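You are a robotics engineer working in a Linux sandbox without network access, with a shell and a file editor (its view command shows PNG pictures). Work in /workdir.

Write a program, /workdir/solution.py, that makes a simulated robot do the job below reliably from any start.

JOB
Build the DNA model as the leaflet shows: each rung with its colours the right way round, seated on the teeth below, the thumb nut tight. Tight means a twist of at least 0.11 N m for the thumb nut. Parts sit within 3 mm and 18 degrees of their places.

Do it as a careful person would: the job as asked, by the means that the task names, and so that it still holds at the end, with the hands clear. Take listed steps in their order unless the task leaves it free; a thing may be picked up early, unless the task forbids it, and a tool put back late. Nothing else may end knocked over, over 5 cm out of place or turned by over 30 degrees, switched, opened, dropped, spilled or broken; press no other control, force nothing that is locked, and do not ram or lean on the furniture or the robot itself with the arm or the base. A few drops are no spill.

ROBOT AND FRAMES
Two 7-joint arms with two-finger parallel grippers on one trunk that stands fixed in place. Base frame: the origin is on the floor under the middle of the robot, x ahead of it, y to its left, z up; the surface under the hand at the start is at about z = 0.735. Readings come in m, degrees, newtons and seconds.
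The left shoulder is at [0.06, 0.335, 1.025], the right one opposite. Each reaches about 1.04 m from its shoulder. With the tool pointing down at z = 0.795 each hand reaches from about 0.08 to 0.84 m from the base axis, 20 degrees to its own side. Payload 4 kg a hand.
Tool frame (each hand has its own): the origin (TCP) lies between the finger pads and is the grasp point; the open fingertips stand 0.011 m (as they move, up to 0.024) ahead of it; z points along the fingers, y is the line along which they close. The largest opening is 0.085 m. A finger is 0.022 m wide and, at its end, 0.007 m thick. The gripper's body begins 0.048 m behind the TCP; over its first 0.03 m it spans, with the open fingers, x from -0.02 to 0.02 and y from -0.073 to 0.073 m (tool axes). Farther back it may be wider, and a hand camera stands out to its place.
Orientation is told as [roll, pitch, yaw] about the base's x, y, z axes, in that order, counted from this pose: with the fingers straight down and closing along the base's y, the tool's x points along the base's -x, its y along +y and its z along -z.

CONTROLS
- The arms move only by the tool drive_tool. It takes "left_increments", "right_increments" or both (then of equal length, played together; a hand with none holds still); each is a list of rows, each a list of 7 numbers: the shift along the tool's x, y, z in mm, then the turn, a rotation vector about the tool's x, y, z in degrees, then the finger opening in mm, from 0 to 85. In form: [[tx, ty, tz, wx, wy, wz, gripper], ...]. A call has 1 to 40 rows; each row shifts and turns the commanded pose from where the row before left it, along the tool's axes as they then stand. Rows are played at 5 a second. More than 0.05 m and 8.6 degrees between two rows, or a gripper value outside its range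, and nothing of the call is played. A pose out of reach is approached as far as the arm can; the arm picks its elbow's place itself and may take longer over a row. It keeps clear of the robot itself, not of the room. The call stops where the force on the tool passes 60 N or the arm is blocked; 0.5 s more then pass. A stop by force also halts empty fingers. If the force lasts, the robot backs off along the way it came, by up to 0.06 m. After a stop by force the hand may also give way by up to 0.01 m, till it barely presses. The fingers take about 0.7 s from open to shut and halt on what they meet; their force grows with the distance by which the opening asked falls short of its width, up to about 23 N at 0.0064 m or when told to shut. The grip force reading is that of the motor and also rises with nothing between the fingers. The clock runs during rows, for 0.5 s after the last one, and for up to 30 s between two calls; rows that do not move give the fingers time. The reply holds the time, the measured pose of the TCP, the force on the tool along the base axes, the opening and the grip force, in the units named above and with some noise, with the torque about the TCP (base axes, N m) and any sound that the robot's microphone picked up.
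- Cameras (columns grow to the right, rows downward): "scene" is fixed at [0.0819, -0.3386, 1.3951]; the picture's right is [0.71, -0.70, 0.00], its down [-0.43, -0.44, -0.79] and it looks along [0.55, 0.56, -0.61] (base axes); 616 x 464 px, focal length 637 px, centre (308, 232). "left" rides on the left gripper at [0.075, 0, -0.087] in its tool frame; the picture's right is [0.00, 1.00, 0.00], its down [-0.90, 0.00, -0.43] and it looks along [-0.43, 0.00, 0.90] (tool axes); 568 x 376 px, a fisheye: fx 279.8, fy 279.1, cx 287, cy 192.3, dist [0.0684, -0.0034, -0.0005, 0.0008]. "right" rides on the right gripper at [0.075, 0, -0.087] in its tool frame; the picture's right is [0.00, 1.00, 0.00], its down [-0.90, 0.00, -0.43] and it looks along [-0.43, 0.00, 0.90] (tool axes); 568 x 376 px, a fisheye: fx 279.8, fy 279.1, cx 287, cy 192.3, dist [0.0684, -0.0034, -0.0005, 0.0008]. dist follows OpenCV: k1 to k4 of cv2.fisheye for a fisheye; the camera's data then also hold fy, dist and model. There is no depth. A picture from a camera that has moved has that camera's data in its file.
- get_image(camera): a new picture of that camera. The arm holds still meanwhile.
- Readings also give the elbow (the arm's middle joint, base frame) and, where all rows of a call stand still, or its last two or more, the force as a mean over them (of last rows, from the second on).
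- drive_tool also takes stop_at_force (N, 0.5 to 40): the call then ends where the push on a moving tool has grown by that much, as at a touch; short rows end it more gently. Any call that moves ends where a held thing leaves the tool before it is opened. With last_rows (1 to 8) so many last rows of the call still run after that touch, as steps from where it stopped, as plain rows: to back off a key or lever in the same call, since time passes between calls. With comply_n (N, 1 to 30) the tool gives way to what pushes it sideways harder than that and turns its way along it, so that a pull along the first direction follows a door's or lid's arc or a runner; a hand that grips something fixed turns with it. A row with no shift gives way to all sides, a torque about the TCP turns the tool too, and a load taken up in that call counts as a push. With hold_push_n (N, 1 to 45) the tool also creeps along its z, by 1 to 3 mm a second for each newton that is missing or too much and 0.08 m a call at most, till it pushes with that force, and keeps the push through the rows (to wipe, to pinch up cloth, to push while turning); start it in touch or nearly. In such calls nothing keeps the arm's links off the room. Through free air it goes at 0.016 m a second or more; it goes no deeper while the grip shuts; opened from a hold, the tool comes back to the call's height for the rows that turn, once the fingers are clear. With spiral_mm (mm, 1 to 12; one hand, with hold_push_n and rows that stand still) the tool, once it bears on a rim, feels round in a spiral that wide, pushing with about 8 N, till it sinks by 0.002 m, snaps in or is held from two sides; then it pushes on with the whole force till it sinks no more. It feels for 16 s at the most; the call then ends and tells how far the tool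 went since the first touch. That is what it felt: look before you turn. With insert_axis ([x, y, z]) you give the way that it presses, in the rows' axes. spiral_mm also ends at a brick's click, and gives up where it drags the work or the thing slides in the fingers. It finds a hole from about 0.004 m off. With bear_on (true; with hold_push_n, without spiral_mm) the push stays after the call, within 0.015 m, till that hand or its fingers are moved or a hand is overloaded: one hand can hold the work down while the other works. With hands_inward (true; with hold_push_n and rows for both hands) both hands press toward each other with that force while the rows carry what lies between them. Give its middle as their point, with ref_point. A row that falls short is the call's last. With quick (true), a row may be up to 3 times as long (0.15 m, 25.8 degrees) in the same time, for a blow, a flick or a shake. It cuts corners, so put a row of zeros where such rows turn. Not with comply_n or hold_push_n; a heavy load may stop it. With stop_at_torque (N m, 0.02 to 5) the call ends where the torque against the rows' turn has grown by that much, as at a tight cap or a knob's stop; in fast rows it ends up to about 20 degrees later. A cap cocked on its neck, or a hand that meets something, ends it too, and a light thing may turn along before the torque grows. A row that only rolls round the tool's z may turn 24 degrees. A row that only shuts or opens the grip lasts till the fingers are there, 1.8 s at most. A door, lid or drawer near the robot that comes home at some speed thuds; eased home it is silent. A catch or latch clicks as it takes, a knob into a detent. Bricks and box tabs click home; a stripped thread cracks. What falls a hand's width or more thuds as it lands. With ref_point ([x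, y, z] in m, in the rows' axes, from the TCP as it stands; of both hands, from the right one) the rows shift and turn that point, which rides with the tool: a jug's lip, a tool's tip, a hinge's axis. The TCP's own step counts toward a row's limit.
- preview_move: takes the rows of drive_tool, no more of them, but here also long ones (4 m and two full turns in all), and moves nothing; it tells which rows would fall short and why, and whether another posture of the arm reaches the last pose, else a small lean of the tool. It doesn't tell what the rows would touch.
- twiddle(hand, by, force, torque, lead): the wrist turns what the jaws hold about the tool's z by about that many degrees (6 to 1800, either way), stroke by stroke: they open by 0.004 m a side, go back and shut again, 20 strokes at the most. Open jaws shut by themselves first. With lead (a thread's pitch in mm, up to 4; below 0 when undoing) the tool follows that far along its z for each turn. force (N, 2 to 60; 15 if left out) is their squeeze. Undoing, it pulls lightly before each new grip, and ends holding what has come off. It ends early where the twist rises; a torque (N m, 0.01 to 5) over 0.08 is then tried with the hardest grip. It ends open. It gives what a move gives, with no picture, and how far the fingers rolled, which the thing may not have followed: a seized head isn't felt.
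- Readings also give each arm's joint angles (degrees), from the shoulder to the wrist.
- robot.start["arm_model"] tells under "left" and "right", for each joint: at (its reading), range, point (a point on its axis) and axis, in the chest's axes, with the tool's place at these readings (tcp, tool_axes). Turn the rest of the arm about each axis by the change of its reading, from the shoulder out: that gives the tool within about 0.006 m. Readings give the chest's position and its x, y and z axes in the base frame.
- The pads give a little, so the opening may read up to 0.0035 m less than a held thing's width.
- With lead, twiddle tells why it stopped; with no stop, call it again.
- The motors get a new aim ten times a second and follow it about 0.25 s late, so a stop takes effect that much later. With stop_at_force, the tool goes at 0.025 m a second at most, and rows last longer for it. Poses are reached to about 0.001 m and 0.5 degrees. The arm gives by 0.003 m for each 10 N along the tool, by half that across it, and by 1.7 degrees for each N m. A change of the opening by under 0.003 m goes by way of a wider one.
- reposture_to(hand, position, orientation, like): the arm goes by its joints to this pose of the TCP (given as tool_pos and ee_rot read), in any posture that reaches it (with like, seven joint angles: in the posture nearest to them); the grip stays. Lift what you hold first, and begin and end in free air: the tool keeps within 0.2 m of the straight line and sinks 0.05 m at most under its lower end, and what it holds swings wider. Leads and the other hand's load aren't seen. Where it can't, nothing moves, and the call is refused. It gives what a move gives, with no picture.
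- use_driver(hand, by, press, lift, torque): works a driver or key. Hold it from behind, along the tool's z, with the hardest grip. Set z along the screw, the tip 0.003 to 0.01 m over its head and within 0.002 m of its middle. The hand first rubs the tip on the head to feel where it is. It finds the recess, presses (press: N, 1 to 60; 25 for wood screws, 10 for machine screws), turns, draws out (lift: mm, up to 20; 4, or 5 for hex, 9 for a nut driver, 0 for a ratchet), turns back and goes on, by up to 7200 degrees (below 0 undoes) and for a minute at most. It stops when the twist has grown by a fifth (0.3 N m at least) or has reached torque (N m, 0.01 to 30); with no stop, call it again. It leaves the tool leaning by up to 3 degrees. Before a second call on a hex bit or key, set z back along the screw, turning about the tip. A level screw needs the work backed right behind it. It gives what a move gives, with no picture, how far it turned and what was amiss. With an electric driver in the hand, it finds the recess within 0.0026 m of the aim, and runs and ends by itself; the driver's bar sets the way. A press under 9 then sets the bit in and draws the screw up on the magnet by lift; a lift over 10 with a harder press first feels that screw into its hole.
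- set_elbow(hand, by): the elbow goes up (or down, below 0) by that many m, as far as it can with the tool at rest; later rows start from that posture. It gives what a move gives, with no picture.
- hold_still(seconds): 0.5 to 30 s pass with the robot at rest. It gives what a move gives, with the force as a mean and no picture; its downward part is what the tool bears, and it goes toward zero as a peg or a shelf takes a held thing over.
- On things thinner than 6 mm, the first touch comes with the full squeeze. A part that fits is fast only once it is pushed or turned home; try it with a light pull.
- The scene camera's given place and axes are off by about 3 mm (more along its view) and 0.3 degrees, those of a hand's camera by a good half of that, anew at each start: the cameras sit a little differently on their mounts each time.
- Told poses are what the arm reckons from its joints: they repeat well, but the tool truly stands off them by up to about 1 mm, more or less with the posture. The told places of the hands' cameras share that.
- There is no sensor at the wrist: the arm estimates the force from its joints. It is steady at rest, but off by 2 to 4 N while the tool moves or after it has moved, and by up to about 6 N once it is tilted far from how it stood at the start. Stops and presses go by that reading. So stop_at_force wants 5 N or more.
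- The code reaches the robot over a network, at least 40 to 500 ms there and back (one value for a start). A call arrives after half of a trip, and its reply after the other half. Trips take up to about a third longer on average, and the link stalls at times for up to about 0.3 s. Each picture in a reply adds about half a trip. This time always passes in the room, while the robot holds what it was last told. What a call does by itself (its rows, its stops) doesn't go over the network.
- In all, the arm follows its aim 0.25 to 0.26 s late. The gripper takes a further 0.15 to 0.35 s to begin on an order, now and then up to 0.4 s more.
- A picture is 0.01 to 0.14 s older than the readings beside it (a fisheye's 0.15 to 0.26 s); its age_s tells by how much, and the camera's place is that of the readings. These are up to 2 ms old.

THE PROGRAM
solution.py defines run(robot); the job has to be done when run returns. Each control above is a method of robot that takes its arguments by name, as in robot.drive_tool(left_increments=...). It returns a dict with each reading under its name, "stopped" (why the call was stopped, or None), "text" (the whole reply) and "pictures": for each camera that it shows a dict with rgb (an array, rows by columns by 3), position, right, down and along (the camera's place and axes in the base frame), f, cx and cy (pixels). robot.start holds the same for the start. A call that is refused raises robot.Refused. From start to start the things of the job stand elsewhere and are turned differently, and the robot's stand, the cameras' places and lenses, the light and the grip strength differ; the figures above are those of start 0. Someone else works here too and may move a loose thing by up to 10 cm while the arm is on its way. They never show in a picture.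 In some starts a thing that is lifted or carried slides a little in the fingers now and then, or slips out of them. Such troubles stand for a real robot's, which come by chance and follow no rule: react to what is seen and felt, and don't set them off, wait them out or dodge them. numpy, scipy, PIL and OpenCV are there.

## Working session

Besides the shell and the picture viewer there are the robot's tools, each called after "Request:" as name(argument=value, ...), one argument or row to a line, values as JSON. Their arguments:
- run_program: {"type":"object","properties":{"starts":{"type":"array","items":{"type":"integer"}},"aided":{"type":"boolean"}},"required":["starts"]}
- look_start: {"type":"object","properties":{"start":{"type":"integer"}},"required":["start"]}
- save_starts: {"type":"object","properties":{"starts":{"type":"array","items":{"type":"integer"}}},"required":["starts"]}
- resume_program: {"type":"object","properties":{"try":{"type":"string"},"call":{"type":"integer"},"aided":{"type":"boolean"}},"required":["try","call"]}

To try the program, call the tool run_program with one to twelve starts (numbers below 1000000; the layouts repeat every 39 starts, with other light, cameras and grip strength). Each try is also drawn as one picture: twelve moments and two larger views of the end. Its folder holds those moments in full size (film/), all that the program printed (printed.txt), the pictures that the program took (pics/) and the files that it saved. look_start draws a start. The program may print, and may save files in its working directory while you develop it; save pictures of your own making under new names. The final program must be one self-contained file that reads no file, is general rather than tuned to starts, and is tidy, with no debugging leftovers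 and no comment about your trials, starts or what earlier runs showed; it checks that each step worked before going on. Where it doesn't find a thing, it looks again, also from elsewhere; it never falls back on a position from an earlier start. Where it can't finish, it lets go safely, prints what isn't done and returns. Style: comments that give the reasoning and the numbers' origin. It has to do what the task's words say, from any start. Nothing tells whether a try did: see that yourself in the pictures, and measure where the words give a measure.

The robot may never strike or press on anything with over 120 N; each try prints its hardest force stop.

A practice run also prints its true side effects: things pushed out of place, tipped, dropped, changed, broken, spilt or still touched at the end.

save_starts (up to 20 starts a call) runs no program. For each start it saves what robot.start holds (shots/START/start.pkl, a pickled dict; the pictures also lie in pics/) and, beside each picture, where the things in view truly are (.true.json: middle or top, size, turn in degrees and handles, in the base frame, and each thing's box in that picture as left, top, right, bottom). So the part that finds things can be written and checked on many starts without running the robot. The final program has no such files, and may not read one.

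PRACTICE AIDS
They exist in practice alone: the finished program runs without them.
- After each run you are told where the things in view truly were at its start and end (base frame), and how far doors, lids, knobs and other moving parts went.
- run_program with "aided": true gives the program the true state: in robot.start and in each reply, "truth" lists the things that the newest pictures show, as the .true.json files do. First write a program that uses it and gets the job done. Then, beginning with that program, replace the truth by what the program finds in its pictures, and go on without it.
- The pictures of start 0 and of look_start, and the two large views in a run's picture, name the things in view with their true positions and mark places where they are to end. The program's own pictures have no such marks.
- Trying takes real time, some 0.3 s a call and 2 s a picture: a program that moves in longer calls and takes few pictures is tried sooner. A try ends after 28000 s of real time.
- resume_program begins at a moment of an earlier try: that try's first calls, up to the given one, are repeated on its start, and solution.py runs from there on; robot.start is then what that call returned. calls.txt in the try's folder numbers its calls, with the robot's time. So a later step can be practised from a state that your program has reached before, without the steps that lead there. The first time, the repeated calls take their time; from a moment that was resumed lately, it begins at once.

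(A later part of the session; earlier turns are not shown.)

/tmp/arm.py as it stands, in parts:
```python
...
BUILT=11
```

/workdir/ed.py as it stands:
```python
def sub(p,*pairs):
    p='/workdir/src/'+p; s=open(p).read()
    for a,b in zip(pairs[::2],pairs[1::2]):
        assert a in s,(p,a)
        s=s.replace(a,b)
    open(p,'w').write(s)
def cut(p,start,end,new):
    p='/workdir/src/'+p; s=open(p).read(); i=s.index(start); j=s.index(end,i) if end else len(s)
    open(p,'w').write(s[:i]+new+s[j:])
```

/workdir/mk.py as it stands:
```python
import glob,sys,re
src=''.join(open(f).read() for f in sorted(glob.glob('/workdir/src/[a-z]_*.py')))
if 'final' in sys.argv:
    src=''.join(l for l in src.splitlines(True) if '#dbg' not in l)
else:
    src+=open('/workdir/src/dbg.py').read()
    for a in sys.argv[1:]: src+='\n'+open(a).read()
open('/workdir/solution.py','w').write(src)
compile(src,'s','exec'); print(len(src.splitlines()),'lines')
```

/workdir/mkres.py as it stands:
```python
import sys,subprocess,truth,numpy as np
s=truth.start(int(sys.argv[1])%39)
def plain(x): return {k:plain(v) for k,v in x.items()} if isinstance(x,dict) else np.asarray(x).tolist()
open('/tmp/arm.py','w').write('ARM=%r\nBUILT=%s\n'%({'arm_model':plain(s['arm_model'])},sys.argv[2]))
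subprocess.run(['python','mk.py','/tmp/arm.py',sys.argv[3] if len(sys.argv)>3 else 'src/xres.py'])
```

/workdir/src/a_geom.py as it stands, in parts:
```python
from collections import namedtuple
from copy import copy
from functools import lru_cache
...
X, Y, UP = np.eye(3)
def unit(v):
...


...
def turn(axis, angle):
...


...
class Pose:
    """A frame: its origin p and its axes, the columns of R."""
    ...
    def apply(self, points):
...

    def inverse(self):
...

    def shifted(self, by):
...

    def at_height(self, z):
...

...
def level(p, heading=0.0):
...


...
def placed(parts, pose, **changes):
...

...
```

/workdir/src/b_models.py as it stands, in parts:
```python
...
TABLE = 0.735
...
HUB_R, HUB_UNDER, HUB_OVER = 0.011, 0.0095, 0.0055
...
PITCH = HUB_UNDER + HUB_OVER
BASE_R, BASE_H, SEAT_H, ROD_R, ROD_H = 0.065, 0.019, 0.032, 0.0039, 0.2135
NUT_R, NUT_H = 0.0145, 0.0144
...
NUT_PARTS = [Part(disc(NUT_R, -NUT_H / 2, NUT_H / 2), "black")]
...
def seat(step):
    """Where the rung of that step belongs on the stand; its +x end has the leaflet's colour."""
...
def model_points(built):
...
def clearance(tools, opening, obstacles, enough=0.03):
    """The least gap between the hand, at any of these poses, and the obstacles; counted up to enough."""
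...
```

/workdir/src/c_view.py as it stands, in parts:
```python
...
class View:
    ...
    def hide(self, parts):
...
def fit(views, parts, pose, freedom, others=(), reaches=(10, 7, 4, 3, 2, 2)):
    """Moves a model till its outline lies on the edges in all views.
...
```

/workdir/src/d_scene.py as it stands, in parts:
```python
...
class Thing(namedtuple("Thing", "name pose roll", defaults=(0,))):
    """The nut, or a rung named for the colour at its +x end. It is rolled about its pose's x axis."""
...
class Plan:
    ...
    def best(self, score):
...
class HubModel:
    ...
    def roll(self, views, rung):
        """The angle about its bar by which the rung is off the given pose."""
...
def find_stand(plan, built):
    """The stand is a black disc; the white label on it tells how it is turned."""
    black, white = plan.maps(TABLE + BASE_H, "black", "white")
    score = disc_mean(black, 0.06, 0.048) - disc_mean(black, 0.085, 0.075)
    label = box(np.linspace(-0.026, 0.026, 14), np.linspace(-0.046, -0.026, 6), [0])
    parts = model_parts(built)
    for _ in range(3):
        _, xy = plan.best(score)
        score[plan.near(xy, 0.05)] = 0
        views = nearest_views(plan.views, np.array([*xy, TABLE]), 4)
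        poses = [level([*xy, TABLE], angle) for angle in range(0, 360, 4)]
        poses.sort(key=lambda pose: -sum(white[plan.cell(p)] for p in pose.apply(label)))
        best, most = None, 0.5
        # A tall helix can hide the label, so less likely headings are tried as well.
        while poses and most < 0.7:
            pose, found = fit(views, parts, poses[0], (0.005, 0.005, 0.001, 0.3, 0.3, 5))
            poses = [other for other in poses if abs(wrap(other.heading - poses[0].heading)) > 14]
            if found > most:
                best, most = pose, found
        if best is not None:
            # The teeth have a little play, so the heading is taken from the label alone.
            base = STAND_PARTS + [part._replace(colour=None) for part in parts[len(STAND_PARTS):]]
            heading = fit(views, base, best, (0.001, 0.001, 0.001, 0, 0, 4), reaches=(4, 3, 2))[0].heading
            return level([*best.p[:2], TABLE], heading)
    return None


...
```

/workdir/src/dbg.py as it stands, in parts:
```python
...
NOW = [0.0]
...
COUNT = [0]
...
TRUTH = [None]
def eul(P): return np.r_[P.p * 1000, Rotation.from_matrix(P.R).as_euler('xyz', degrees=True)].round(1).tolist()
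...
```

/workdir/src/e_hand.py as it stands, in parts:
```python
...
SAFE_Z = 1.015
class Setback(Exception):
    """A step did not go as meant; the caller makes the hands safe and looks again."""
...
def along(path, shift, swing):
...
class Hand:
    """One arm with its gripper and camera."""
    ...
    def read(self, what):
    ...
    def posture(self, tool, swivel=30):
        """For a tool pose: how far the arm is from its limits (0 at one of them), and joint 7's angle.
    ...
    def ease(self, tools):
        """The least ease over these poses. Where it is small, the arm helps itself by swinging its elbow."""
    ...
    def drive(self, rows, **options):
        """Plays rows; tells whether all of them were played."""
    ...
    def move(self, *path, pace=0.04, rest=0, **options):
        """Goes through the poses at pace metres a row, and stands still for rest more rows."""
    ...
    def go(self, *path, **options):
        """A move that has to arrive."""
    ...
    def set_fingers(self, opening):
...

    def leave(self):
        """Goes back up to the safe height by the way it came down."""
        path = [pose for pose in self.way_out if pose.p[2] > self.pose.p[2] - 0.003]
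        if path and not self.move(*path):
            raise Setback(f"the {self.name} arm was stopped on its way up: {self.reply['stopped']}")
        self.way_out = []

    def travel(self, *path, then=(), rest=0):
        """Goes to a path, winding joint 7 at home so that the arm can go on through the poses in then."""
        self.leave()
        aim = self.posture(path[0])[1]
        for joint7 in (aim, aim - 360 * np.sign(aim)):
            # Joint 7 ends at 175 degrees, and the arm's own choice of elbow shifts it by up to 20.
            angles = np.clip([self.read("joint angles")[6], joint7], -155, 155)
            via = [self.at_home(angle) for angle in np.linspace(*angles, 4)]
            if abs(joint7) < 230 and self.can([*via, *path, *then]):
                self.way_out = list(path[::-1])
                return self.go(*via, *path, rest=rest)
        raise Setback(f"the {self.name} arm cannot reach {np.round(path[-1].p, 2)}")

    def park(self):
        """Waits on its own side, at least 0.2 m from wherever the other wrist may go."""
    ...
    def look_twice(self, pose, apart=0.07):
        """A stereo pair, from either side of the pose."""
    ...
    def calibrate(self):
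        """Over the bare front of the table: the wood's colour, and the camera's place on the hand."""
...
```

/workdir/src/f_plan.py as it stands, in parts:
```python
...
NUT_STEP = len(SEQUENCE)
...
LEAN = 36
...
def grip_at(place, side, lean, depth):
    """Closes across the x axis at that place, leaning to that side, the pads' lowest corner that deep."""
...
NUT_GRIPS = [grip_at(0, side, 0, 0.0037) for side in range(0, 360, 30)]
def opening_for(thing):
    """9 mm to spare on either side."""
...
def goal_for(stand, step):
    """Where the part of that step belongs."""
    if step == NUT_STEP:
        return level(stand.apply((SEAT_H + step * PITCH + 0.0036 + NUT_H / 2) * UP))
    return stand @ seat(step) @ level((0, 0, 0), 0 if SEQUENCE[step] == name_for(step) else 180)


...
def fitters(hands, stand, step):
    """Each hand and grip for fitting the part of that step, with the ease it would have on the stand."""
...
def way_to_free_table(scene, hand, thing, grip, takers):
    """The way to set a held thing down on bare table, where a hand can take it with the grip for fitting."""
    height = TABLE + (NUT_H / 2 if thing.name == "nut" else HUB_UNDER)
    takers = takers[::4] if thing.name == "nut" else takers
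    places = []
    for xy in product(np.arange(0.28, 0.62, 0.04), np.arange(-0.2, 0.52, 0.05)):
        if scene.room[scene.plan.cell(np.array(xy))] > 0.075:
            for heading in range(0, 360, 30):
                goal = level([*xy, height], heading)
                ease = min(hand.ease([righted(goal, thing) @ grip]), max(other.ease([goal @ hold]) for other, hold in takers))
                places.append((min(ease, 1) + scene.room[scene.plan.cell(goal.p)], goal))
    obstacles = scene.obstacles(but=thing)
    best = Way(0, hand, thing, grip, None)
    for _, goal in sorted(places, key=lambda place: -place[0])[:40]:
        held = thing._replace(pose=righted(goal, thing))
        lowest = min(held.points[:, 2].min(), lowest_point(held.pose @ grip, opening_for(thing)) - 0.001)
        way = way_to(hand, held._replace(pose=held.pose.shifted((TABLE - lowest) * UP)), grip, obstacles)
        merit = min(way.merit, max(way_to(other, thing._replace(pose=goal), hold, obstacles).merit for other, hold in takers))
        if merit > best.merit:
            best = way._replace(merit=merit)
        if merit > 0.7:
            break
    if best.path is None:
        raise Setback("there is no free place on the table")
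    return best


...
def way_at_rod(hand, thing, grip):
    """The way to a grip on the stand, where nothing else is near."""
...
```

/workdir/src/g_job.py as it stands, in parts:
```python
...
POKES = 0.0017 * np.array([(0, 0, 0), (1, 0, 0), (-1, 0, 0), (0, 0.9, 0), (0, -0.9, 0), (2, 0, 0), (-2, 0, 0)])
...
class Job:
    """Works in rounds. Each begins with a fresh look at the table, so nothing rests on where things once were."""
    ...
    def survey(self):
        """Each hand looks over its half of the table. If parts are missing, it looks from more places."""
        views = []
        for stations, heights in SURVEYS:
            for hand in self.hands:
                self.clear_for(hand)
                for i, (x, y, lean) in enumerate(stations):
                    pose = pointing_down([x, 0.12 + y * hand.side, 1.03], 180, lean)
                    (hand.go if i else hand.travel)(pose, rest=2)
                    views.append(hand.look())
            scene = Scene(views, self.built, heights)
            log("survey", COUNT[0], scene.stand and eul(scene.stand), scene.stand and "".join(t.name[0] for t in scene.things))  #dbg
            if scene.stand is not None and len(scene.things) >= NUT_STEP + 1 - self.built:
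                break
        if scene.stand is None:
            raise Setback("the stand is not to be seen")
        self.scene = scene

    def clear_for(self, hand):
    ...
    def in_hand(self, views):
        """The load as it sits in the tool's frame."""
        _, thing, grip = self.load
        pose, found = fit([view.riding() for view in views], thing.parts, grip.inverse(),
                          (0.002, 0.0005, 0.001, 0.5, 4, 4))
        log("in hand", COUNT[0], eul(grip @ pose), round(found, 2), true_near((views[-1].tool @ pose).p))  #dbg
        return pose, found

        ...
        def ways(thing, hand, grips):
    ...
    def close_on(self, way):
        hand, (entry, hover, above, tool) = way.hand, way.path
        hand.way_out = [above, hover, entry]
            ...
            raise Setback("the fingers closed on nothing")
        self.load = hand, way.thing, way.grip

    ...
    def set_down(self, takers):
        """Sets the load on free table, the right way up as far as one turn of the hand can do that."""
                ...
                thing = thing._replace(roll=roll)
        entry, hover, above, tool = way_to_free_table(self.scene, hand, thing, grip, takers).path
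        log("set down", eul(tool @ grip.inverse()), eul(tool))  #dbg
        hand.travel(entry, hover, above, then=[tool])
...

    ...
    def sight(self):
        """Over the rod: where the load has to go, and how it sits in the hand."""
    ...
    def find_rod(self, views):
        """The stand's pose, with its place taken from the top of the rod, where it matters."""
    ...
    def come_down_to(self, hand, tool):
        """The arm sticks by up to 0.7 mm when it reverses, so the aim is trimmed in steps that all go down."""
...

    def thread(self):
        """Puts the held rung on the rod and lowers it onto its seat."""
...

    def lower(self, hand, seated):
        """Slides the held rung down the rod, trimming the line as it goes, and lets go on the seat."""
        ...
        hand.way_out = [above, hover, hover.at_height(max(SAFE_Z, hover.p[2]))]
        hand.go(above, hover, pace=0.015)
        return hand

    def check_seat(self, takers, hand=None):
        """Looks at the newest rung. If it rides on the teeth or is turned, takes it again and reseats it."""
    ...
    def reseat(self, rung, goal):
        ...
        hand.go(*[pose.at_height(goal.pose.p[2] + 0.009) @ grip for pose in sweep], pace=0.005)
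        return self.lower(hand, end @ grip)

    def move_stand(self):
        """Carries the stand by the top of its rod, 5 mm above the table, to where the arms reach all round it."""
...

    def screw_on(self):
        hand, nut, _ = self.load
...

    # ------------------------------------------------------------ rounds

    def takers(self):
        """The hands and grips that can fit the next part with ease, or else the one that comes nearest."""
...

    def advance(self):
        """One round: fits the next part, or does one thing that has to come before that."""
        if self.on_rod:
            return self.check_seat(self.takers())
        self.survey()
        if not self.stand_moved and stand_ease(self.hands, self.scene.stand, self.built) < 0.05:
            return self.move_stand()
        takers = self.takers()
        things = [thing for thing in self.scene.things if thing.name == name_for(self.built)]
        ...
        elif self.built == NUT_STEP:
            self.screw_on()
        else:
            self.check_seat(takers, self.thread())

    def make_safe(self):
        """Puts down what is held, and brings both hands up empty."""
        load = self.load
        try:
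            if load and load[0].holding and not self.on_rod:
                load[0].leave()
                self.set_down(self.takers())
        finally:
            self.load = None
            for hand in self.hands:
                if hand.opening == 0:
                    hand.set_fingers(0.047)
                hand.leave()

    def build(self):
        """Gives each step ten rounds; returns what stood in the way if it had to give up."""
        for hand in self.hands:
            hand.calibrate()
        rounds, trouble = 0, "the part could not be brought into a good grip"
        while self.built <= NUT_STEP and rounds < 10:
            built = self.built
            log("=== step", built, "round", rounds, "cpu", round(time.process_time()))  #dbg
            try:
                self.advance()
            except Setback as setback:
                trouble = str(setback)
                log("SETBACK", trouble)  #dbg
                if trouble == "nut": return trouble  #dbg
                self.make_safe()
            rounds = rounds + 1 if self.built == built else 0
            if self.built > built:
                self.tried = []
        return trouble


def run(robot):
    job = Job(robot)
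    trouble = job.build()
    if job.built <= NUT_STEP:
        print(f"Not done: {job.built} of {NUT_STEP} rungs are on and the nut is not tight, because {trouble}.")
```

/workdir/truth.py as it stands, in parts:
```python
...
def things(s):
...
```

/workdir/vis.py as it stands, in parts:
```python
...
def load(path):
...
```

```bash
cd /workdir
python - <<'E'
import os; os.chdir('/workdir')
from ed import *
cut('g_job.py','    def screw_on(self):','    # ------------------------------------------------------------ rounds','''    # ------------------------------------------------------------ the nut

    def start_nut(self):
        """Sets the held nut on the stud, which it slips over by 4.5 mm, and gives it its first quarter turn."""
        hand, nut, grip = self.load
        # The nut is round, so the hand may come from whichever side leaves joint 7 room to turn.
        grip = turning_grip(hand, self.scene.stand)
        self.load = hand, nut, grip
        self.find_hole()
        self.load = None
        hand.drive([[0, 0, 0, 0, 0, 15, 0]] * 6)
        hand.set_fingers(opening_for(nut))
        hand.go(hand.pose.shifted(0.03 * UP), pace=0.01)

    def hold_base(self, hand):
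        """Presses on the base's rim with shut fingers; the light stand would else turn with the nut."""
        entry, out, over, tool = way_to_base(self.scene, hand)
        hand.opening = 0
        hand.travel(entry, out, then=[tool])
        hand.way_out = [over, out, entry]
        hand.go(over, pace=0.01, stop_at_force=12)
        # The arm's give turns 4 mm of travel into about 15 N.
        hand.go(tool.shifted(-0.004 * UP), pace=0.002, rest=2)
        log("hold base", eul(tool), ((hand.pose.p - tool.p) * 1000).round(1), hand.read("force"))  #dbg
        if hand.pose.p[2] < tool.p[2] - 0.003:
            raise Setback("the holding hand missed the stand's base")

    def nut_on_rod(self, hand):
        """Looks at the nut on the stud; returns it, and how far it still is from the teeth."""
        goal = goal_for(self.scene.stand, NUT_STEP)
        views = hand.look_twice(way_at_rod(hand, Thing("nut", goal), turning_grip(hand, self.scene.stand)).path[1])
        pose, found = fit(views, NUT_PARTS, goal.shifted(0.004 * UP), (0.002, 0.002, 0.005, 1, 1, 0))
        if found < 0.5:
            self.on_rod = False
            raise Setback("the nut is not on the rod")
        for view in views:
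            view.hide(placed(NUT_PARTS, pose))
        gap = pose.p[2] - goal_for(self.find_rod(views), NUT_STEP).p[2]
        log("nut", COUNT[0], eul(pose), round(found, 2), "gap", round(gap * 1000, 1), [(t["name"][:5], t["centre"], t["yaw"]) for t in TRUTH[0] or [] if t["centre"][2] > 0.92 or "stand" in t["name"]])  #dbg
        return Thing("nut", level(pose.p)), gap

    def tighten(self):
        """Runs the nut down while the other hand holds the base, until it is seen down and felt tight."""
        self.survey()
        hand = self.takers()[0][0]
        helper, = (other for other in self.hands if other is not hand)
        self.clear_for(helper)
        self.hold_base(helper)
        grip = turning_grip(hand, self.scene.stand)
        hand.opening = 0.047
        hand.travel(*way_at_rod(hand, Thing("nut", goal_for(self.scene.stand, NUT_STEP)), grip).path[:2])
        nut, gap = self.nut_on_rod(hand)
        for torque in (0.2, 0.2, 0.2, 0.2, 0.3, 0.45):
            entry, hover, above, tool = way_at_rod(hand, nut, grip).path
            hand.way_out = [above, hover, entry]
            hand.go(hover, above)
            self.come_down_to(hand, tool)
            hand.reply = hand.robot.twiddle(hand=hand.name, by=1100, lead=1.25, torque=torque)
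            NOW[0] = hand.reply["time"]; log("twiddle", torque, hand.reply["stopped"], "|", [l for l in hand.reply["text"].splitlines() if not l.startswith(("left", "right", "chest", "time"))], eul(hand.pose), hand.read("wrist_torque"), hand.reply[helper.name + "_force"], hand.width)  #dbg
            hand.set_fingers(0.047)
            hand.go(hand.pose.shifted(0.025 * UP), pace=0.01)
            nut, gap = self.nut_on_rod(hand)
        hand.park()
        helper.park()
        raise Setback("nut")

''')
cut('g_job.py','    def thread(self):','    def lower(self','''    def find_hole(self):
        """Brings the load's bore over the rod's end and 4 to 6 mm down it; returns the tool's pose at the seat."""
        hand, thing, grip = self.load
        seated = goal_for(self.scene.stand, self.built) @ grip
        hand.travel(seated.at_height(SAFE_Z), then=[seated])
        under, depth = (NUT_H / 2, 0.007) if thing.name == "nut" else (HUB_UNDER, 0.008)
        for _ in range(2):
            goal, held = self.sight()
            for poke in POKES:
                seated = (goal @ grip @ Pose(R=held.R) if thing.name == "nut" and False else goal).shifted(
                    level((0, 0, 0), hand.pose.heading).apply(poke)) @ held.inverse()
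                self.come_down_to(hand, seated.shifted((self.scene.stand.p[2] + ROD_H + under + 0.002 - goal.p[2]) * UP))
                start = hand.pose
                # Landing on the rod's end instead, the arm gives 3 mm for each 10 N and presses with under 20 N.
                self.on_rod = True
                hand.move(start.shifted(-depth * UP), pace=0.002, rest=1)
                log("poke", poke * 1000, ((hand.pose.p - start.p) * 1000).round(1), hand.read("force"))  #dbg
                if not hand.holding:
                    raise Setback("the part slipped out")
                if start.p[2] - hand.pose.p[2] > depth - 0.0025:
                    return seated
                hand.go(hand.pose.shifted(0.014 * UP), pace=0.01)
                self.on_rod = False
        raise Setback("the part does not go on the rod")

'''.replace('''(goal @ grip @ Pose(R=held.R) if thing.name == "nut" and False else goal).shifted(
                    level''','goal.shifted(level'))
sub('g_job.py','''            self.screw_on()
        else:
            self.check_seat(takers, self.thread())''','''            self.start_nut()
        else:
            hand = self.load[0]
            self.lower(hand, self.find_hole())
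            self.check_seat(takers, hand)''',
'''            return self.check_seat(self.takers())''','''            return self.tighten() if self.built == NUT_STEP else self.check_seat(self.takers())''',
'''        hand.go(above, hover, pace=0.015)
        return hand
''','''        hand.go(above, hover, pace=0.015)
''','''        return self.lower(hand, end @ grip)
''','''        self.lower(hand, end @ grip)
        return hand
''','len(scene.things) >= NUT_STEP + 1 - self.built','len(scene.things) + self.on_rod > NUT_STEP - self.built')
open('src/f_plan.py','a').write('''

def turning_grip(hand, stand):
    """The grip on the nut, in its place on the rod, that leaves joint 7 free to turn both ways."""
    goal = goal_for(stand, NUT_STEP)
    return min(NUT_GRIPS, key=lambda grip: abs(hand.posture(goal @ grip)[1] + 40 * hand.side))


def way_to_base(scene, hand):
    """The path to the base's rim, from the hand's own side and between the ends of the lowest rungs."""
    obstacles = scene.obstacles()
    off_base = np.linalg.norm((obstacles - scene.stand.p)[:, :2], axis=1) > BASE_R + 0.001
    obstacles = obstacles[off_base | (obstacles[:, 2] > scene.stand.p[2] + BASE_H + 0.001)]
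    options = []
    for side, lean in product(range(40, 171, 10), (36, 45, 54)):
        frame = level(scene.stand.p + BASE_H * UP, side * hand.side)
        # The pads' corner lands 56 mm from the rod: 5 mm inside the bevel of the rim.
        tool = frame @ grip_at(0.045 + 0.005 * lean / LEAN, 0, lean, 0)
        out = tool.shifted(frame.R @ (0.05, 0, 0.04))
        entry = out.at_height(SAFE_Z).shifted(0.04 * unit((hand.shoulder - out.p) * (1, 1, 0)))
        path = [entry, out, tool.shifted(0.007 * UP), tool]
        merit = min(hand.ease(path), clearance(along(path, 0.03, 8), 0.0, obstacles) / 0.012)
        options.append((merit - abs(side - 110) / 400, path))
    merit, path = max(options, key=lambda option: option[0])
    log("base merit", merit)  #dbg
    if merit < -0.15:
        raise Setback("the other hand cannot get at the stand's base")
    return path
''')
E
python mkres.py 11 11; python - <<'E'
import os; os.chdir('/workdir')
from dev import *
def log(*a): print('%.2f'%a[1],end=' ')
import dev; dev.log=log
class R: pass
rb=R(); rb.start=truth.start(0); H=[Hand(rb,n) for n in ('left','right')]
class S:
    def obstacles(s): return s.stand.apply(model_points(11))
for s in range(39):
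    st=[t for t in truth.things(s) if 'stand' in t['name']][0]; sc=S(); sc.stand=level([*st['centre'][:2],TABLE],st['yaw'])
    h=max(fitters(H,sc.stand,11),key=lambda o:o[0])[1]; o=H[1-H.index(h)]
    print(s,o.name[0],end=' ')
    try: p=way_to_base(sc,o); print(round(p[-1].heading),round(180-p[-1].tilt),end=' | ')
    except Setback: print('FAIL',end=' | ')
E
```

```text
1604 lines
0 r 1.01 -80 54 | 1 r 0.96 -90 54 | 2 r 1.09 -80 54 | 3 r 0.89 -90 54 | 4 r 1.12 -70 54 | 5 r 1.28 -170 45 | 6 r 0.91 -80 45 | 7 r 0.73 -140 36 | 8 r 0.83 -90 54 | 9 r 1.19 -160 45 | 10 r 0.87 -80 54 | 11 r 0.30 -110 36 | 12 r 0.81 -70 54 | 13 r 0.66 -160 36 | 14 r 0.63 -70 54 | 15 r 0.53 -150 36 | 16 r 0.80 -150 36 | 17 r 0.41 -90 54 | 18 r 1.37 -160 54 | 19 r 1.26 -60 54 | 20 r 0.95 -100 54 | 21 r 1.04 -70 54 | 22 r 0.41 -120 36 | 23 r 1.08 -160 54 | 24 r 0.78 -150 45 | 25 r 1.19 -60 54 | 26 r 0.83 -90 54 | 27 r 1.08 -90 54 | 28 r 1.09 -70 54 | 29 r 1.00 -90 54 | 30 r 0.94 -160 36 | 31 r 1.32 -160 54 | 32 r 1.31 -170 54 | 33 r 0.56 -90 54 | 34 r 1.06 -160 54 | 35 r 0.55 -160 36 | 36 r 0.81 -100 54 | 37 r 0.86 -150 54 | 38 r 0.73 -160 45 | 
```

Request:
resume_program(
  try="012_start11",
  call=773,
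  aided=true,
)

```text
start 11: the program ran to its end; ended at 2241 s after 265 calls; force stops 0; side effects: none; picture: runs/015_start11/film.png
truly, at the start (base frame, m): helix stand middle [0.39, 0.145, 0.842], turned 126.0 degrees; green and red rung middle [0.493, 0.458, 0.761], turned -96.0 degrees; blue and yellow rung middle [0.681, 0.503, 0.745], turned 168.0 degrees; green and red rung middle [0.575, -0.028, 0.761], turned -90.0 degrees; blue and yellow rung middle [0.48, 0.335, 0.761], turned -96.0 degrees; blue and yellow rung middle [0.74, 0.306, 0.745], turned 100.0 degrees; green and red rung middle [0.575, -0.152, 0.761], turned -90.0 degrees; blue and yellow rung middle [0.578, 0.449, 0.761], turned -96.0 degrees; green and red rung middle [0.49, -0.028, 0.761], turned -90.0 degrees; green and red rung middle [0.711, -0.028, 0.745], turned 77.0 degrees; blue and yellow rung middle [0.564, 0.326, 0.761], turned -96.0 degrees; green and red rung middle [0.487, -0.202, 0.753], turned -39.0 degrees; thumb nut middle [0.66, -0.152, 0.758], turned -90.0 degrees; folded blue t-shirt middle [0.576, -0.417, 0.766], turned -89.0 degrees; folded green t-shirt middle [0.578, -0.413, 0.745], turned -91.0 degrees; rung board middle [0.575, -0.09, 0.747], turned -90.0 degrees
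truly, at the end (base frame, m): helix stand middle [0.394, 0.145, 0.842], turned 129.0 degrees; green and red rung middle [0.394, 0.145, 0.806], turned 20.0 degrees; blue and yellow rung middle [0.394, 0.145, 0.866], turned -19.0 degrees; green and red rung middle [0.394, 0.145, 0.881], turned -164.0 degrees; blue and yellow rung middle [0.394, 0.145, 0.836], turned 91.0 degrees; blue and yellow rung middle [0.394, 0.145, 0.911], turned 85.0 degrees; green and red rung middle [0.394, 0.145, 0.851], turned -54.0 degrees; blue and yellow rung middle [0.394, 0.145, 0.821], turned 56.0 degrees; green and red rung middle [0.394, 0.145, 0.896], turned -128.0 degrees; green and red rung middle [0.394, 0.145, 0.926], turned 120.0 degrees; blue and yellow rung middle [0.394, 0.145, 0.791], turned 165.0 degrees; green and red rung middle [0.394, 0.145, 0.776], turned 130.0 degrees; thumb nut middle [0.394, 0.145, 0.943], turned 5.0 degrees; folded blue t-shirt middle [0.576, -0.417, 0.766], turned -89.0 degrees; folded green t-shirt middle [0.578, -0.413, 0.745], turned -91.0 degrees; rung board middle [0.571, 0.387, 0.747], turned -96.0 degrees
nut
```

```bash
cd /workdir && cut -c1-420 runs/015_start11/log.txt | grep -v -E "^(left|right|chest)| rod | cal " | head -50
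```

```text
1525.8 === step 11 round 0 cpu 0
1569.4 survey 6 [389.9, 144.9, 735.0, 0.0, 0.0, 128.5] n
1569.4 way right direct 0.74 [659.4, -153.7, 758.5, 0.0, 0.7, -0.0] [-0.0, 0.0, 20.3, 180.0, 0.0, 30.0]
1587.6 examine 8 nut [660.8, -152.7, 758.0, 0.2, -0.2, -0.0] 0 0.65 [ 1.4  1.  -0.5] TRUE thumb nut d=[0.8, -0.7, 0.0] yaw -90.0 tilt 0
1593.7 closed 0.03 20.0 [-0.0, 0.3, -0.5, 0.4, 0.1, -0.4] [ 0.8  0.2 -0.5]
1609.2 in hand 10 [0.1, 0.0, -0.5, 0.0, 0.2, -0.0] 0.96 TRUE thumb nut d=[0.2, -0.2, -0.3] yaw 0.0 tilt 1
1615.0 poke [0. 0. 0.] [ 1.1  0.  -6.4] [3.6 0.5 1.2]
1619.7 === step 11 round 1 cpu 7
1673.5 survey 16 [389.4, 144.5, 735.0, 0.0, 0.0, 127.9] n
1673.5 base merit 0.3062
1697.9 hold base [401.3, 76.6, 777.0, 180.0, 54.0, -80.0] [-0.4  0.3  0.3] [ 1.3 -1.7  7.1]
1709.1 nut 18 [389.7, 145.6, 948.5, -0.0, 0.0, 0.0] 0.97 gap 7.0 [('helix', [0.39, 0.145, 0.842], 125.0), ('green', [0.39, 0.145, 0.926], 114.0), ('thumb', [0.39, 0.145, 0.95], -90.0)]
1778.9 twiddle 0.2 None | ['fingers rolled: 950.0', 'strokes: 6'] [389.5, 145.4, 966.3, 179.6, -0.2, 100.3] [-0.24  0.28  0.11] [2.0, -0.1, 7.4] 0.0451
1783.4 short [385.7, 140.2, 995.9, 180.0, -0.2, 81.4] [372.0, 115.2, 1026.8, 180.0, 0.0, -30.0] [1.1 1.3 1.9] [  -9.    72.4 -123.1  100.5   63.8  117.4  175.4]
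1783.4 SETBACK the left arm fell short
1788.5 === step 11 round 2 cpu 15
1835.8 survey 24 [392.0, 144.6, 735.0, 0.0, 0.0, 130.0] n
1835.8 base merit 0.3111
1859.3 hold base [404.0, 76.7, 777.0, 180.0, 54.0, -80.0] [0.5 0.5 0.4] [2.5 1.1 6.8]
1870.7 nut 26 [392.2, 145.8, 945.8, 0.0, -0.0, -0.0] 0.91 gap 4.4 [('helix', [0.392, 0.145, 0.842], 128.0), ('green', [0.393, 0.145, 0.926], 117.0), ('thumb', [0.392, 0.145, 0.947], 44.0)]
1940.2 twiddle 0.2 None | ['fingers rolled: 940.0', 'strokes: 6'] [392.1, 145.7, 962.4, -180.0, 0.6, 110.4] [-0.16  0.09  0.15] [0.9, 0.3, 7.4] 0.0445
1944.4 short [386.7, 138.8, 995.1, 179.6, 0.6, 81.2] [375.0, 115.4, 1026.7, 180.0, 0.0, -30.0] [0.4 1.3 1.9] [  -9.1   73.  -123.8  100.9   64.4  117.3  175.4]
1944.4 SETBACK the left arm fell short
1949.6 === step 11 round 3 cpu 22
1996.8 survey 32 [393.3, 145.3, 735.0, 0.0, 0.0, 132.9] n
1996.8 base merit 0.3129
2035.0 hold base [405.3, 77.4, 777.0, 180.0, 54.0, -80.0] [-0.  -0.3 -0.1] [ 1.5 -2.2  6.6]
2046.3 nut 34 [393.7, 146.2, 942.8, -0.0, 0.0, 0.0] 0.92 gap 1.3 [('helix', [0.394, 0.145, 0.842], 130.0), ('green', [0.394, 0.145, 0.926], 120.0), ('thumb', [0.394, 0.145, 0.943], -173.0)]
2069.0 twiddle 0.2 the twist at the wrist rose to the torque asked for | ['fingers rolled: 184.0', 'strokes: 3', 'stopped: the twist at the wrist rose to the torque asked for'] [393.2, 146.0, 963.4, -179.9, -0.1, -163.5] [-0.44 -0.03 -0.06] [2.2, -2.3, 7.2] 0.0445
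2077.7 nut 36 [393.9, 146.2, 942.1, 0.0, -0.0, 0.0] 0.92 gap 1.0 [('helix', [0.394, 0.145, 0.842], 130.0), ('green', [0.394, 0.145, 0.926], 120.0), ('thumb', [0.394, 0.145, 0.943], 4.0)]
2095.3 twiddle 0.2 the twist at the wrist rose to the torque asked for | ['fingers rolled: 2.0', 'strokes: 2', 'stopped: the twist at the wrist rose to the torque asked for'] [392.9, 146.1, 962.8, 180.0, -0.2, -42.0] [-0.33  0.34 -0.03] [2.4, -2.1, 7.6] 0.0451
2101.2 nut 38 [393.9, 145.9, 942.4, 0.0, 0.0, 0.0] 0.93 gap 1.2 [('helix', [0.394, 0.145, 0.842], 130.0), ('green', [0.394, 0.145, 0.926], 120.0), ('thumb', [0.394, 0.145, 0.943], 4.0)]
2118.8 twiddle 0.2 the twist at the wrist rose to the torque asked for | ['fingers rolled: 2.0', 'strokes: 2', 'stopped: the twist at the wrist rose to the torque asked for'] [392.9, 146.0, 963.1, 179.9, -0.1, -42.5] [-0.48  0.12 -0.05] [3.4, -0.6, 6.9] 0.0451
2124.7 nut 40 [394.0, 146.0, 942.4, 0.0, -0.0, -0.0] 0.94 gap 1.0 [('helix', [0.394, 0.145, 0.842], 130.0), ('green', [0.394, 0.145, 0.926], 120.0), ('thumb', [0.394, 0.145, 0.943], 4.0)]
2141.9 twiddle 0.2 the twist at the wrist rose to the torque asked for | ['fingers rolled: 2.0', 'strokes: 2', 'stopped: the twist at the wrist rose to the torque asked for'] [392.8, 146.3, 963.0, -179.7, -0.1, -41.9] [-0.33  0.05  0.01] [3.3, -1.0, 6.6] 0.0451
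2147.6 nut 42 [393.7, 145.9, 942.1, 0.0, -0.0, 0.0] 0.93 gap 1.0 [('helix', [0.394, 0.145, 0.842], 130.0), ('green', [0.394, 0.145, 0.926], 120.0), ('thumb', [0.394, 0.145, 0.943], 4.0)]
2164.7 twiddle 0.3 the twist at the wrist rose to the torque asked for | ['fingers rolled: 2.0', 'strokes: 2', 'stopped: the twist at the wrist rose to the torque asked for'] [392.7, 146.3, 962.9, -179.9, -0.1, -42.5] [-0.44  0.15  0.11] [2.1, -0.4, 6.5] 0.0451
2170.5 nut 44 [393.8, 146.1, 941.8, 0.0, -0.0, -0.0] 0.92 gap 0.8 [('helix', [0.394, 0.145, 0.842], 130.0), ('green', [0.394, 0.145, 0.926], 120.0), ('thumb', [0.394, 0.145, 0.943], 4.0)]
2209.7 twiddle 0.45 it turns too hard, or the strokes slip, at about 0.40 N m | ['fingers rolled: 227.0', 'strokes: 4', 'stopped: it turns too hard, or the strokes slip, at about 0.40 N m'] [393.7, 146.2, 965.0, -179.6, 0.0, -116.5] [-0.22  0.12 -0.04] [2.4, -0.8, 7.3] 0.0451
2217.4 nut 46 [393.9, 146.1, 941.7, 0.0, 0.0, -0.0] 0.95 gap 0.9 [('helix', [0.394, 0.145, 0.842], 129.0), ('green', [0.394, 0.145, 0.926], 120.0), ('thumb', [0.394, 0.145, 0.943], 5.0)]
2240.7 SETBACK nut
```

View /workdir/runs/015_start11/film.png

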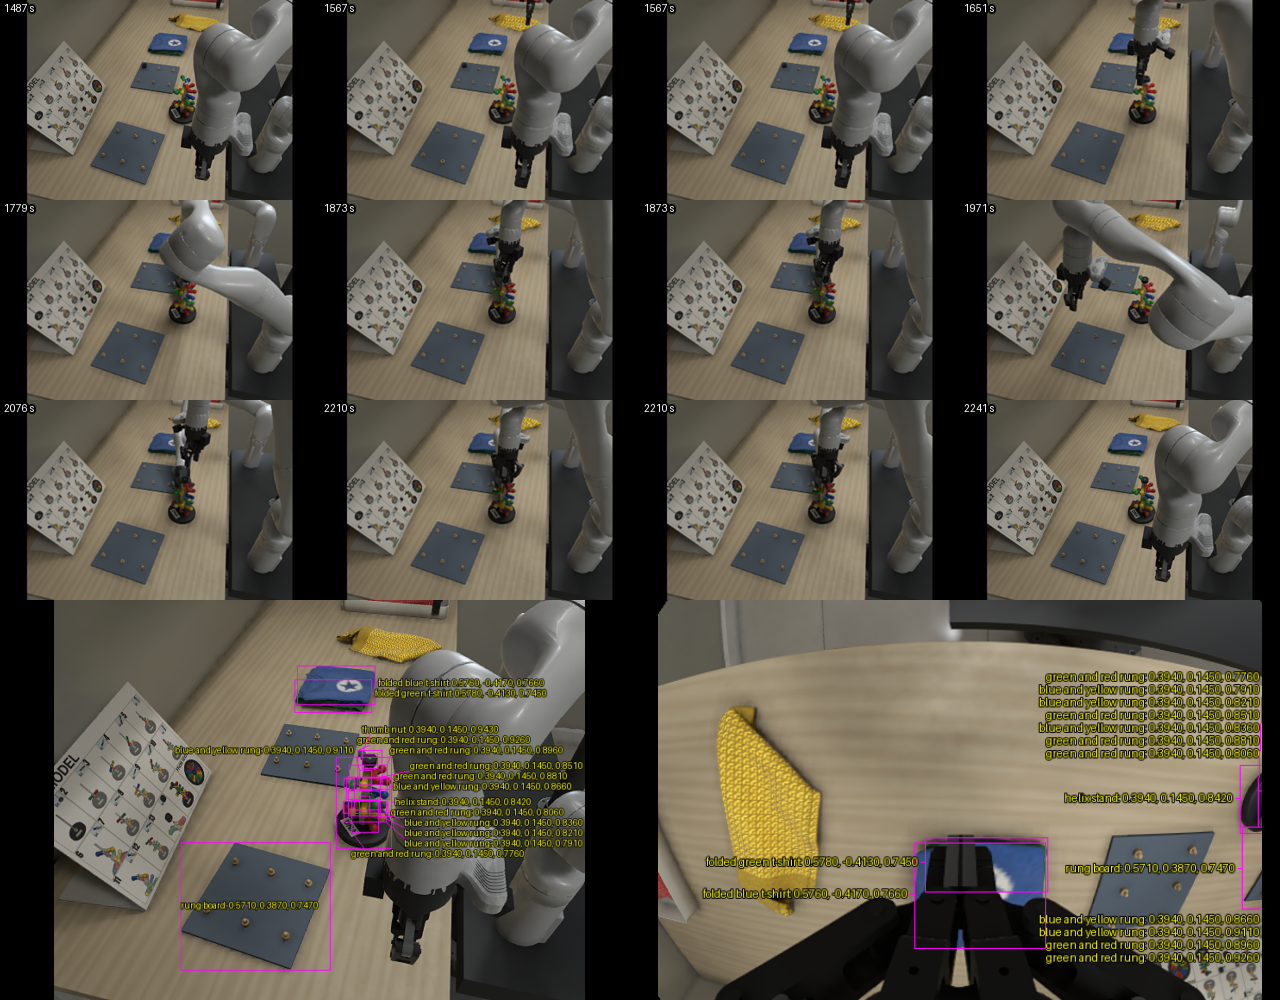

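```bash
cd /workdir
python - <<'E'
import os; os.chdir('/workdir')
from ed import *
cut('d_scene.py','            # The teeth have a little play, so the heading','    return None','''            return level([*best.p[:2], TABLE], best.heading)
''')
sub('f_plan.py','step * PITCH + 0.0036 + NUT_H','step * PITCH + 0.004 + NUT_H')
sub('e_hand.py','''        if path and not self.move(*path):''','''        if path and self.pose.p[2] < SAFE_Z - 0.005 and not self.move(*path):''',
'''    def leave(self):''','''    def roll(self, by):
        """Rolls round the tool's own axis, which may go at up to 24 degrees a row."""
        count = int(abs(by) / 20) + 1
        self.drive([[0, 0, 0, 0, 0, float(by / count), 1000 * self.opening]] * count)

    def leave(self):''',
'''        aim = self.posture(path[0])[1]
''','''        aim = self.posture(path[0])[1]
        swivel_log(self)  #dbg
''')
open('src/dbg.py','a').write('''def swivel_log(h):
    t = h.pose; w = t.p - h.links[2] * t.R[:, 2]; a = unit(w - h.shoulder); up = unit(UP - a * a[2]); e = h.read('elbow') - h.shoulder
    s = np.degrees(np.arctan2(-h.side * np.cross(a, up) @ e, up @ e))
    if s < -10 or s > 70: log('swivel', h.name, round(s), h.read('elbow'), h.read('joint angles'))
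''')
cut('g_job.py','        for torque in (0.2,','    # ------------------------------------------------------------ rounds','''        joint7 = hand.read("joint angles")[6]
        for _ in range(3):
            _, hover, above, tool = way_at_rod(hand, nut, grip).path
            hand.go(hover, above)
            self.come_down_to(hand, tool)
            # The stud is M8, with 1.25 mm a turn. The wrist misjudges a twist by up
            # to 0.1 N m, so 0.25 is asked for to be sure of the 0.11 that counts as tight.
            hand.reply = hand.robot.twiddle(hand=hand.name, by=1800, lead=1.25, torque=0.25)
            NOW[0] = hand.reply["time"]; log("twiddle", hand.reply["stopped"], hand.reply["fingers rolled"], eul(hand.pose), hand.reply[helper.name + "_force"])  #dbg
            resisted = any(words in str(hand.reply["stopped"]) for words in ("torque asked for", "too hard"))
            hand.set_fingers(0.047)
            hand.go(hand.pose.shifted(0.03 * UP), pace=0.01)
            hand.roll(hand.side * (joint7 - hand.read("joint angles")[6]))
            nut, gap = self.nut_on_rod(hand)
            if resisted and gap < 0.002:
                self.built += 1
                return
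        raise Setback("the nut does not run down tight")

''')
sub('g_job.py','hand.drive([[0, 0, 0, 0, 0, 15, 0]] * 6)','hand.roll(90)',
'''        hand.go(hand.pose.shifted(0.03 * UP), pace=0.01)

    def hold_base''','''        hand.go(hand.pose.shifted(0.03 * UP), pace=0.01)
        hand.roll(-90)

    def hold_base''',
'''        hand.go(tool.shifted(-0.004 * UP), pace=0.002, rest=2)''','''        hand.go(tool.shifted(-0.005 * UP), pace=0.002, rest=2)''','4 mm of travel into about 15 N','5 mm of travel into about 10 N')
cut('g_job.py','    def make_safe(self):',None,'''    def make_safe(self):
        """Sets down what is held, and brings both hands up empty. On the rod, a part is safe as it is."""
        if self.load and self.load.hand.holding and not self.on_rod:
            with suppress(Setback):
                self.load.hand.leave()
                self.set_down(self.takers())
        self.load = None
        for hand in self.hands:
            if hand.holding:
                hand.set_fingers(0.047)
            with suppress(Setback):
                hand.leave()

    def build(self):
        """Gives each step ten rounds; returns what stood in the way if it had to give up."""
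        for hand in self.hands:
            hand.calibrate()
        rounds, trouble = 0, "the part could not be brought into a good grip"
        while self.built <= NUT_STEP and rounds < 10:
            built = self.built
            log("=== step", built, "round", rounds, "cpu", round(time.process_time()))  #dbg
            try:
                self.advance()
            except Setback as setback:
                trouble = str(setback)
                log("SETBACK", trouble)  #dbg
                self.make_safe()
            rounds += 1
            if self.built > built:
                rounds, self.tried = 0, []
        return trouble

    def finish(self):
        """The higher hand goes first, so that one which holds the base lets go last."""
        for hand in sorted(self.hands, key=lambda hand: -hand.pose.p[2]):
            with suppress(Setback):
                hand.park()


def run(robot):
    job = Job(robot)
    trouble = job.build()
    job.finish()
    if job.built <= NUT_STEP:
        print(f"Not done: {job.built} of {NUT_STEP} rungs are on and the nut is not tight, because {trouble}.")
''')
s=open('src/g_job.py').read()
s=s.replace('self.load = hand, way.thing, way.grip','self.load = way')
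s=s.replace('        _, thing, grip = self.load\n','        thing, grip = self.load.thing, self.load.grip\n')
s=s.replace('        hand, thing, grip = self.load\n','        _, hand, thing, grip, _ = self.load\n')
s=s.replace('self.load[0]','self.load.hand')
s=s.replace('''        hand, nut, grip = self.load
''','''        hand, nut = self.load.hand, self.load.thing
''').replace('''        grip = turning_grip(hand, self.scene.stand)
        self.load = hand, nut, grip
''','''        self.load = self.load._replace(grip=turning_grip(hand, self.scene.stand))
''')
s=s.replace('''        entry, hover, above, tool = way_to_free_table(self.scene, hand, thing, grip, takers).path
''','''        # Where the table has no room, it goes back to where it came from.
        entry, hover, above, tool = way_to_free_table(self.scene, hand, thing, grip, takers).path or self.load.path
''')
open('src/g_job.py','w').write(s)
sub('f_plan.py','''    if best.path is None:
        raise Setback("there is no free place on the table")
''','')
sub('a_geom.py','from copy import','from contextlib import suppress\nfrom copy import')
sub('g_job.py','< 0.05:\n            return self.move_stand','< 0.03:\n            return self.move_stand')
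E
python mk.py; grep -n "self.load" src/g_job.py | cut -c1-140
```

```text
1612 lines
26:        self.load = None
85:        thing, grip = self.load.thing, self.load.grip
148:        self.load = way
151:        hand = self.load.hand
159:        _, hand, thing, grip, _ = self.load
169:        entry, hover, above, tool = way_to_free_table(self.scene, hand, thing, grip, takers).path or self.load.path
175:        self.load = None
183:        _, hand, thing, grip, _ = self.load
214:        _, hand, thing, grip, _ = self.load
251:        self.load = None
337:        self.load = None
348:        hand, nut = self.load.hand, self.load.thing
350:        self.load = self.load._replace(grip=turning_grip(hand, self.scene.stand))
352:        self.load = None
440:            hand = self.load.hand
446:        if self.load and self.load.hand.holding and not self.on_rod:
448:                self.load.hand.leave()
450:        self.load = None
```

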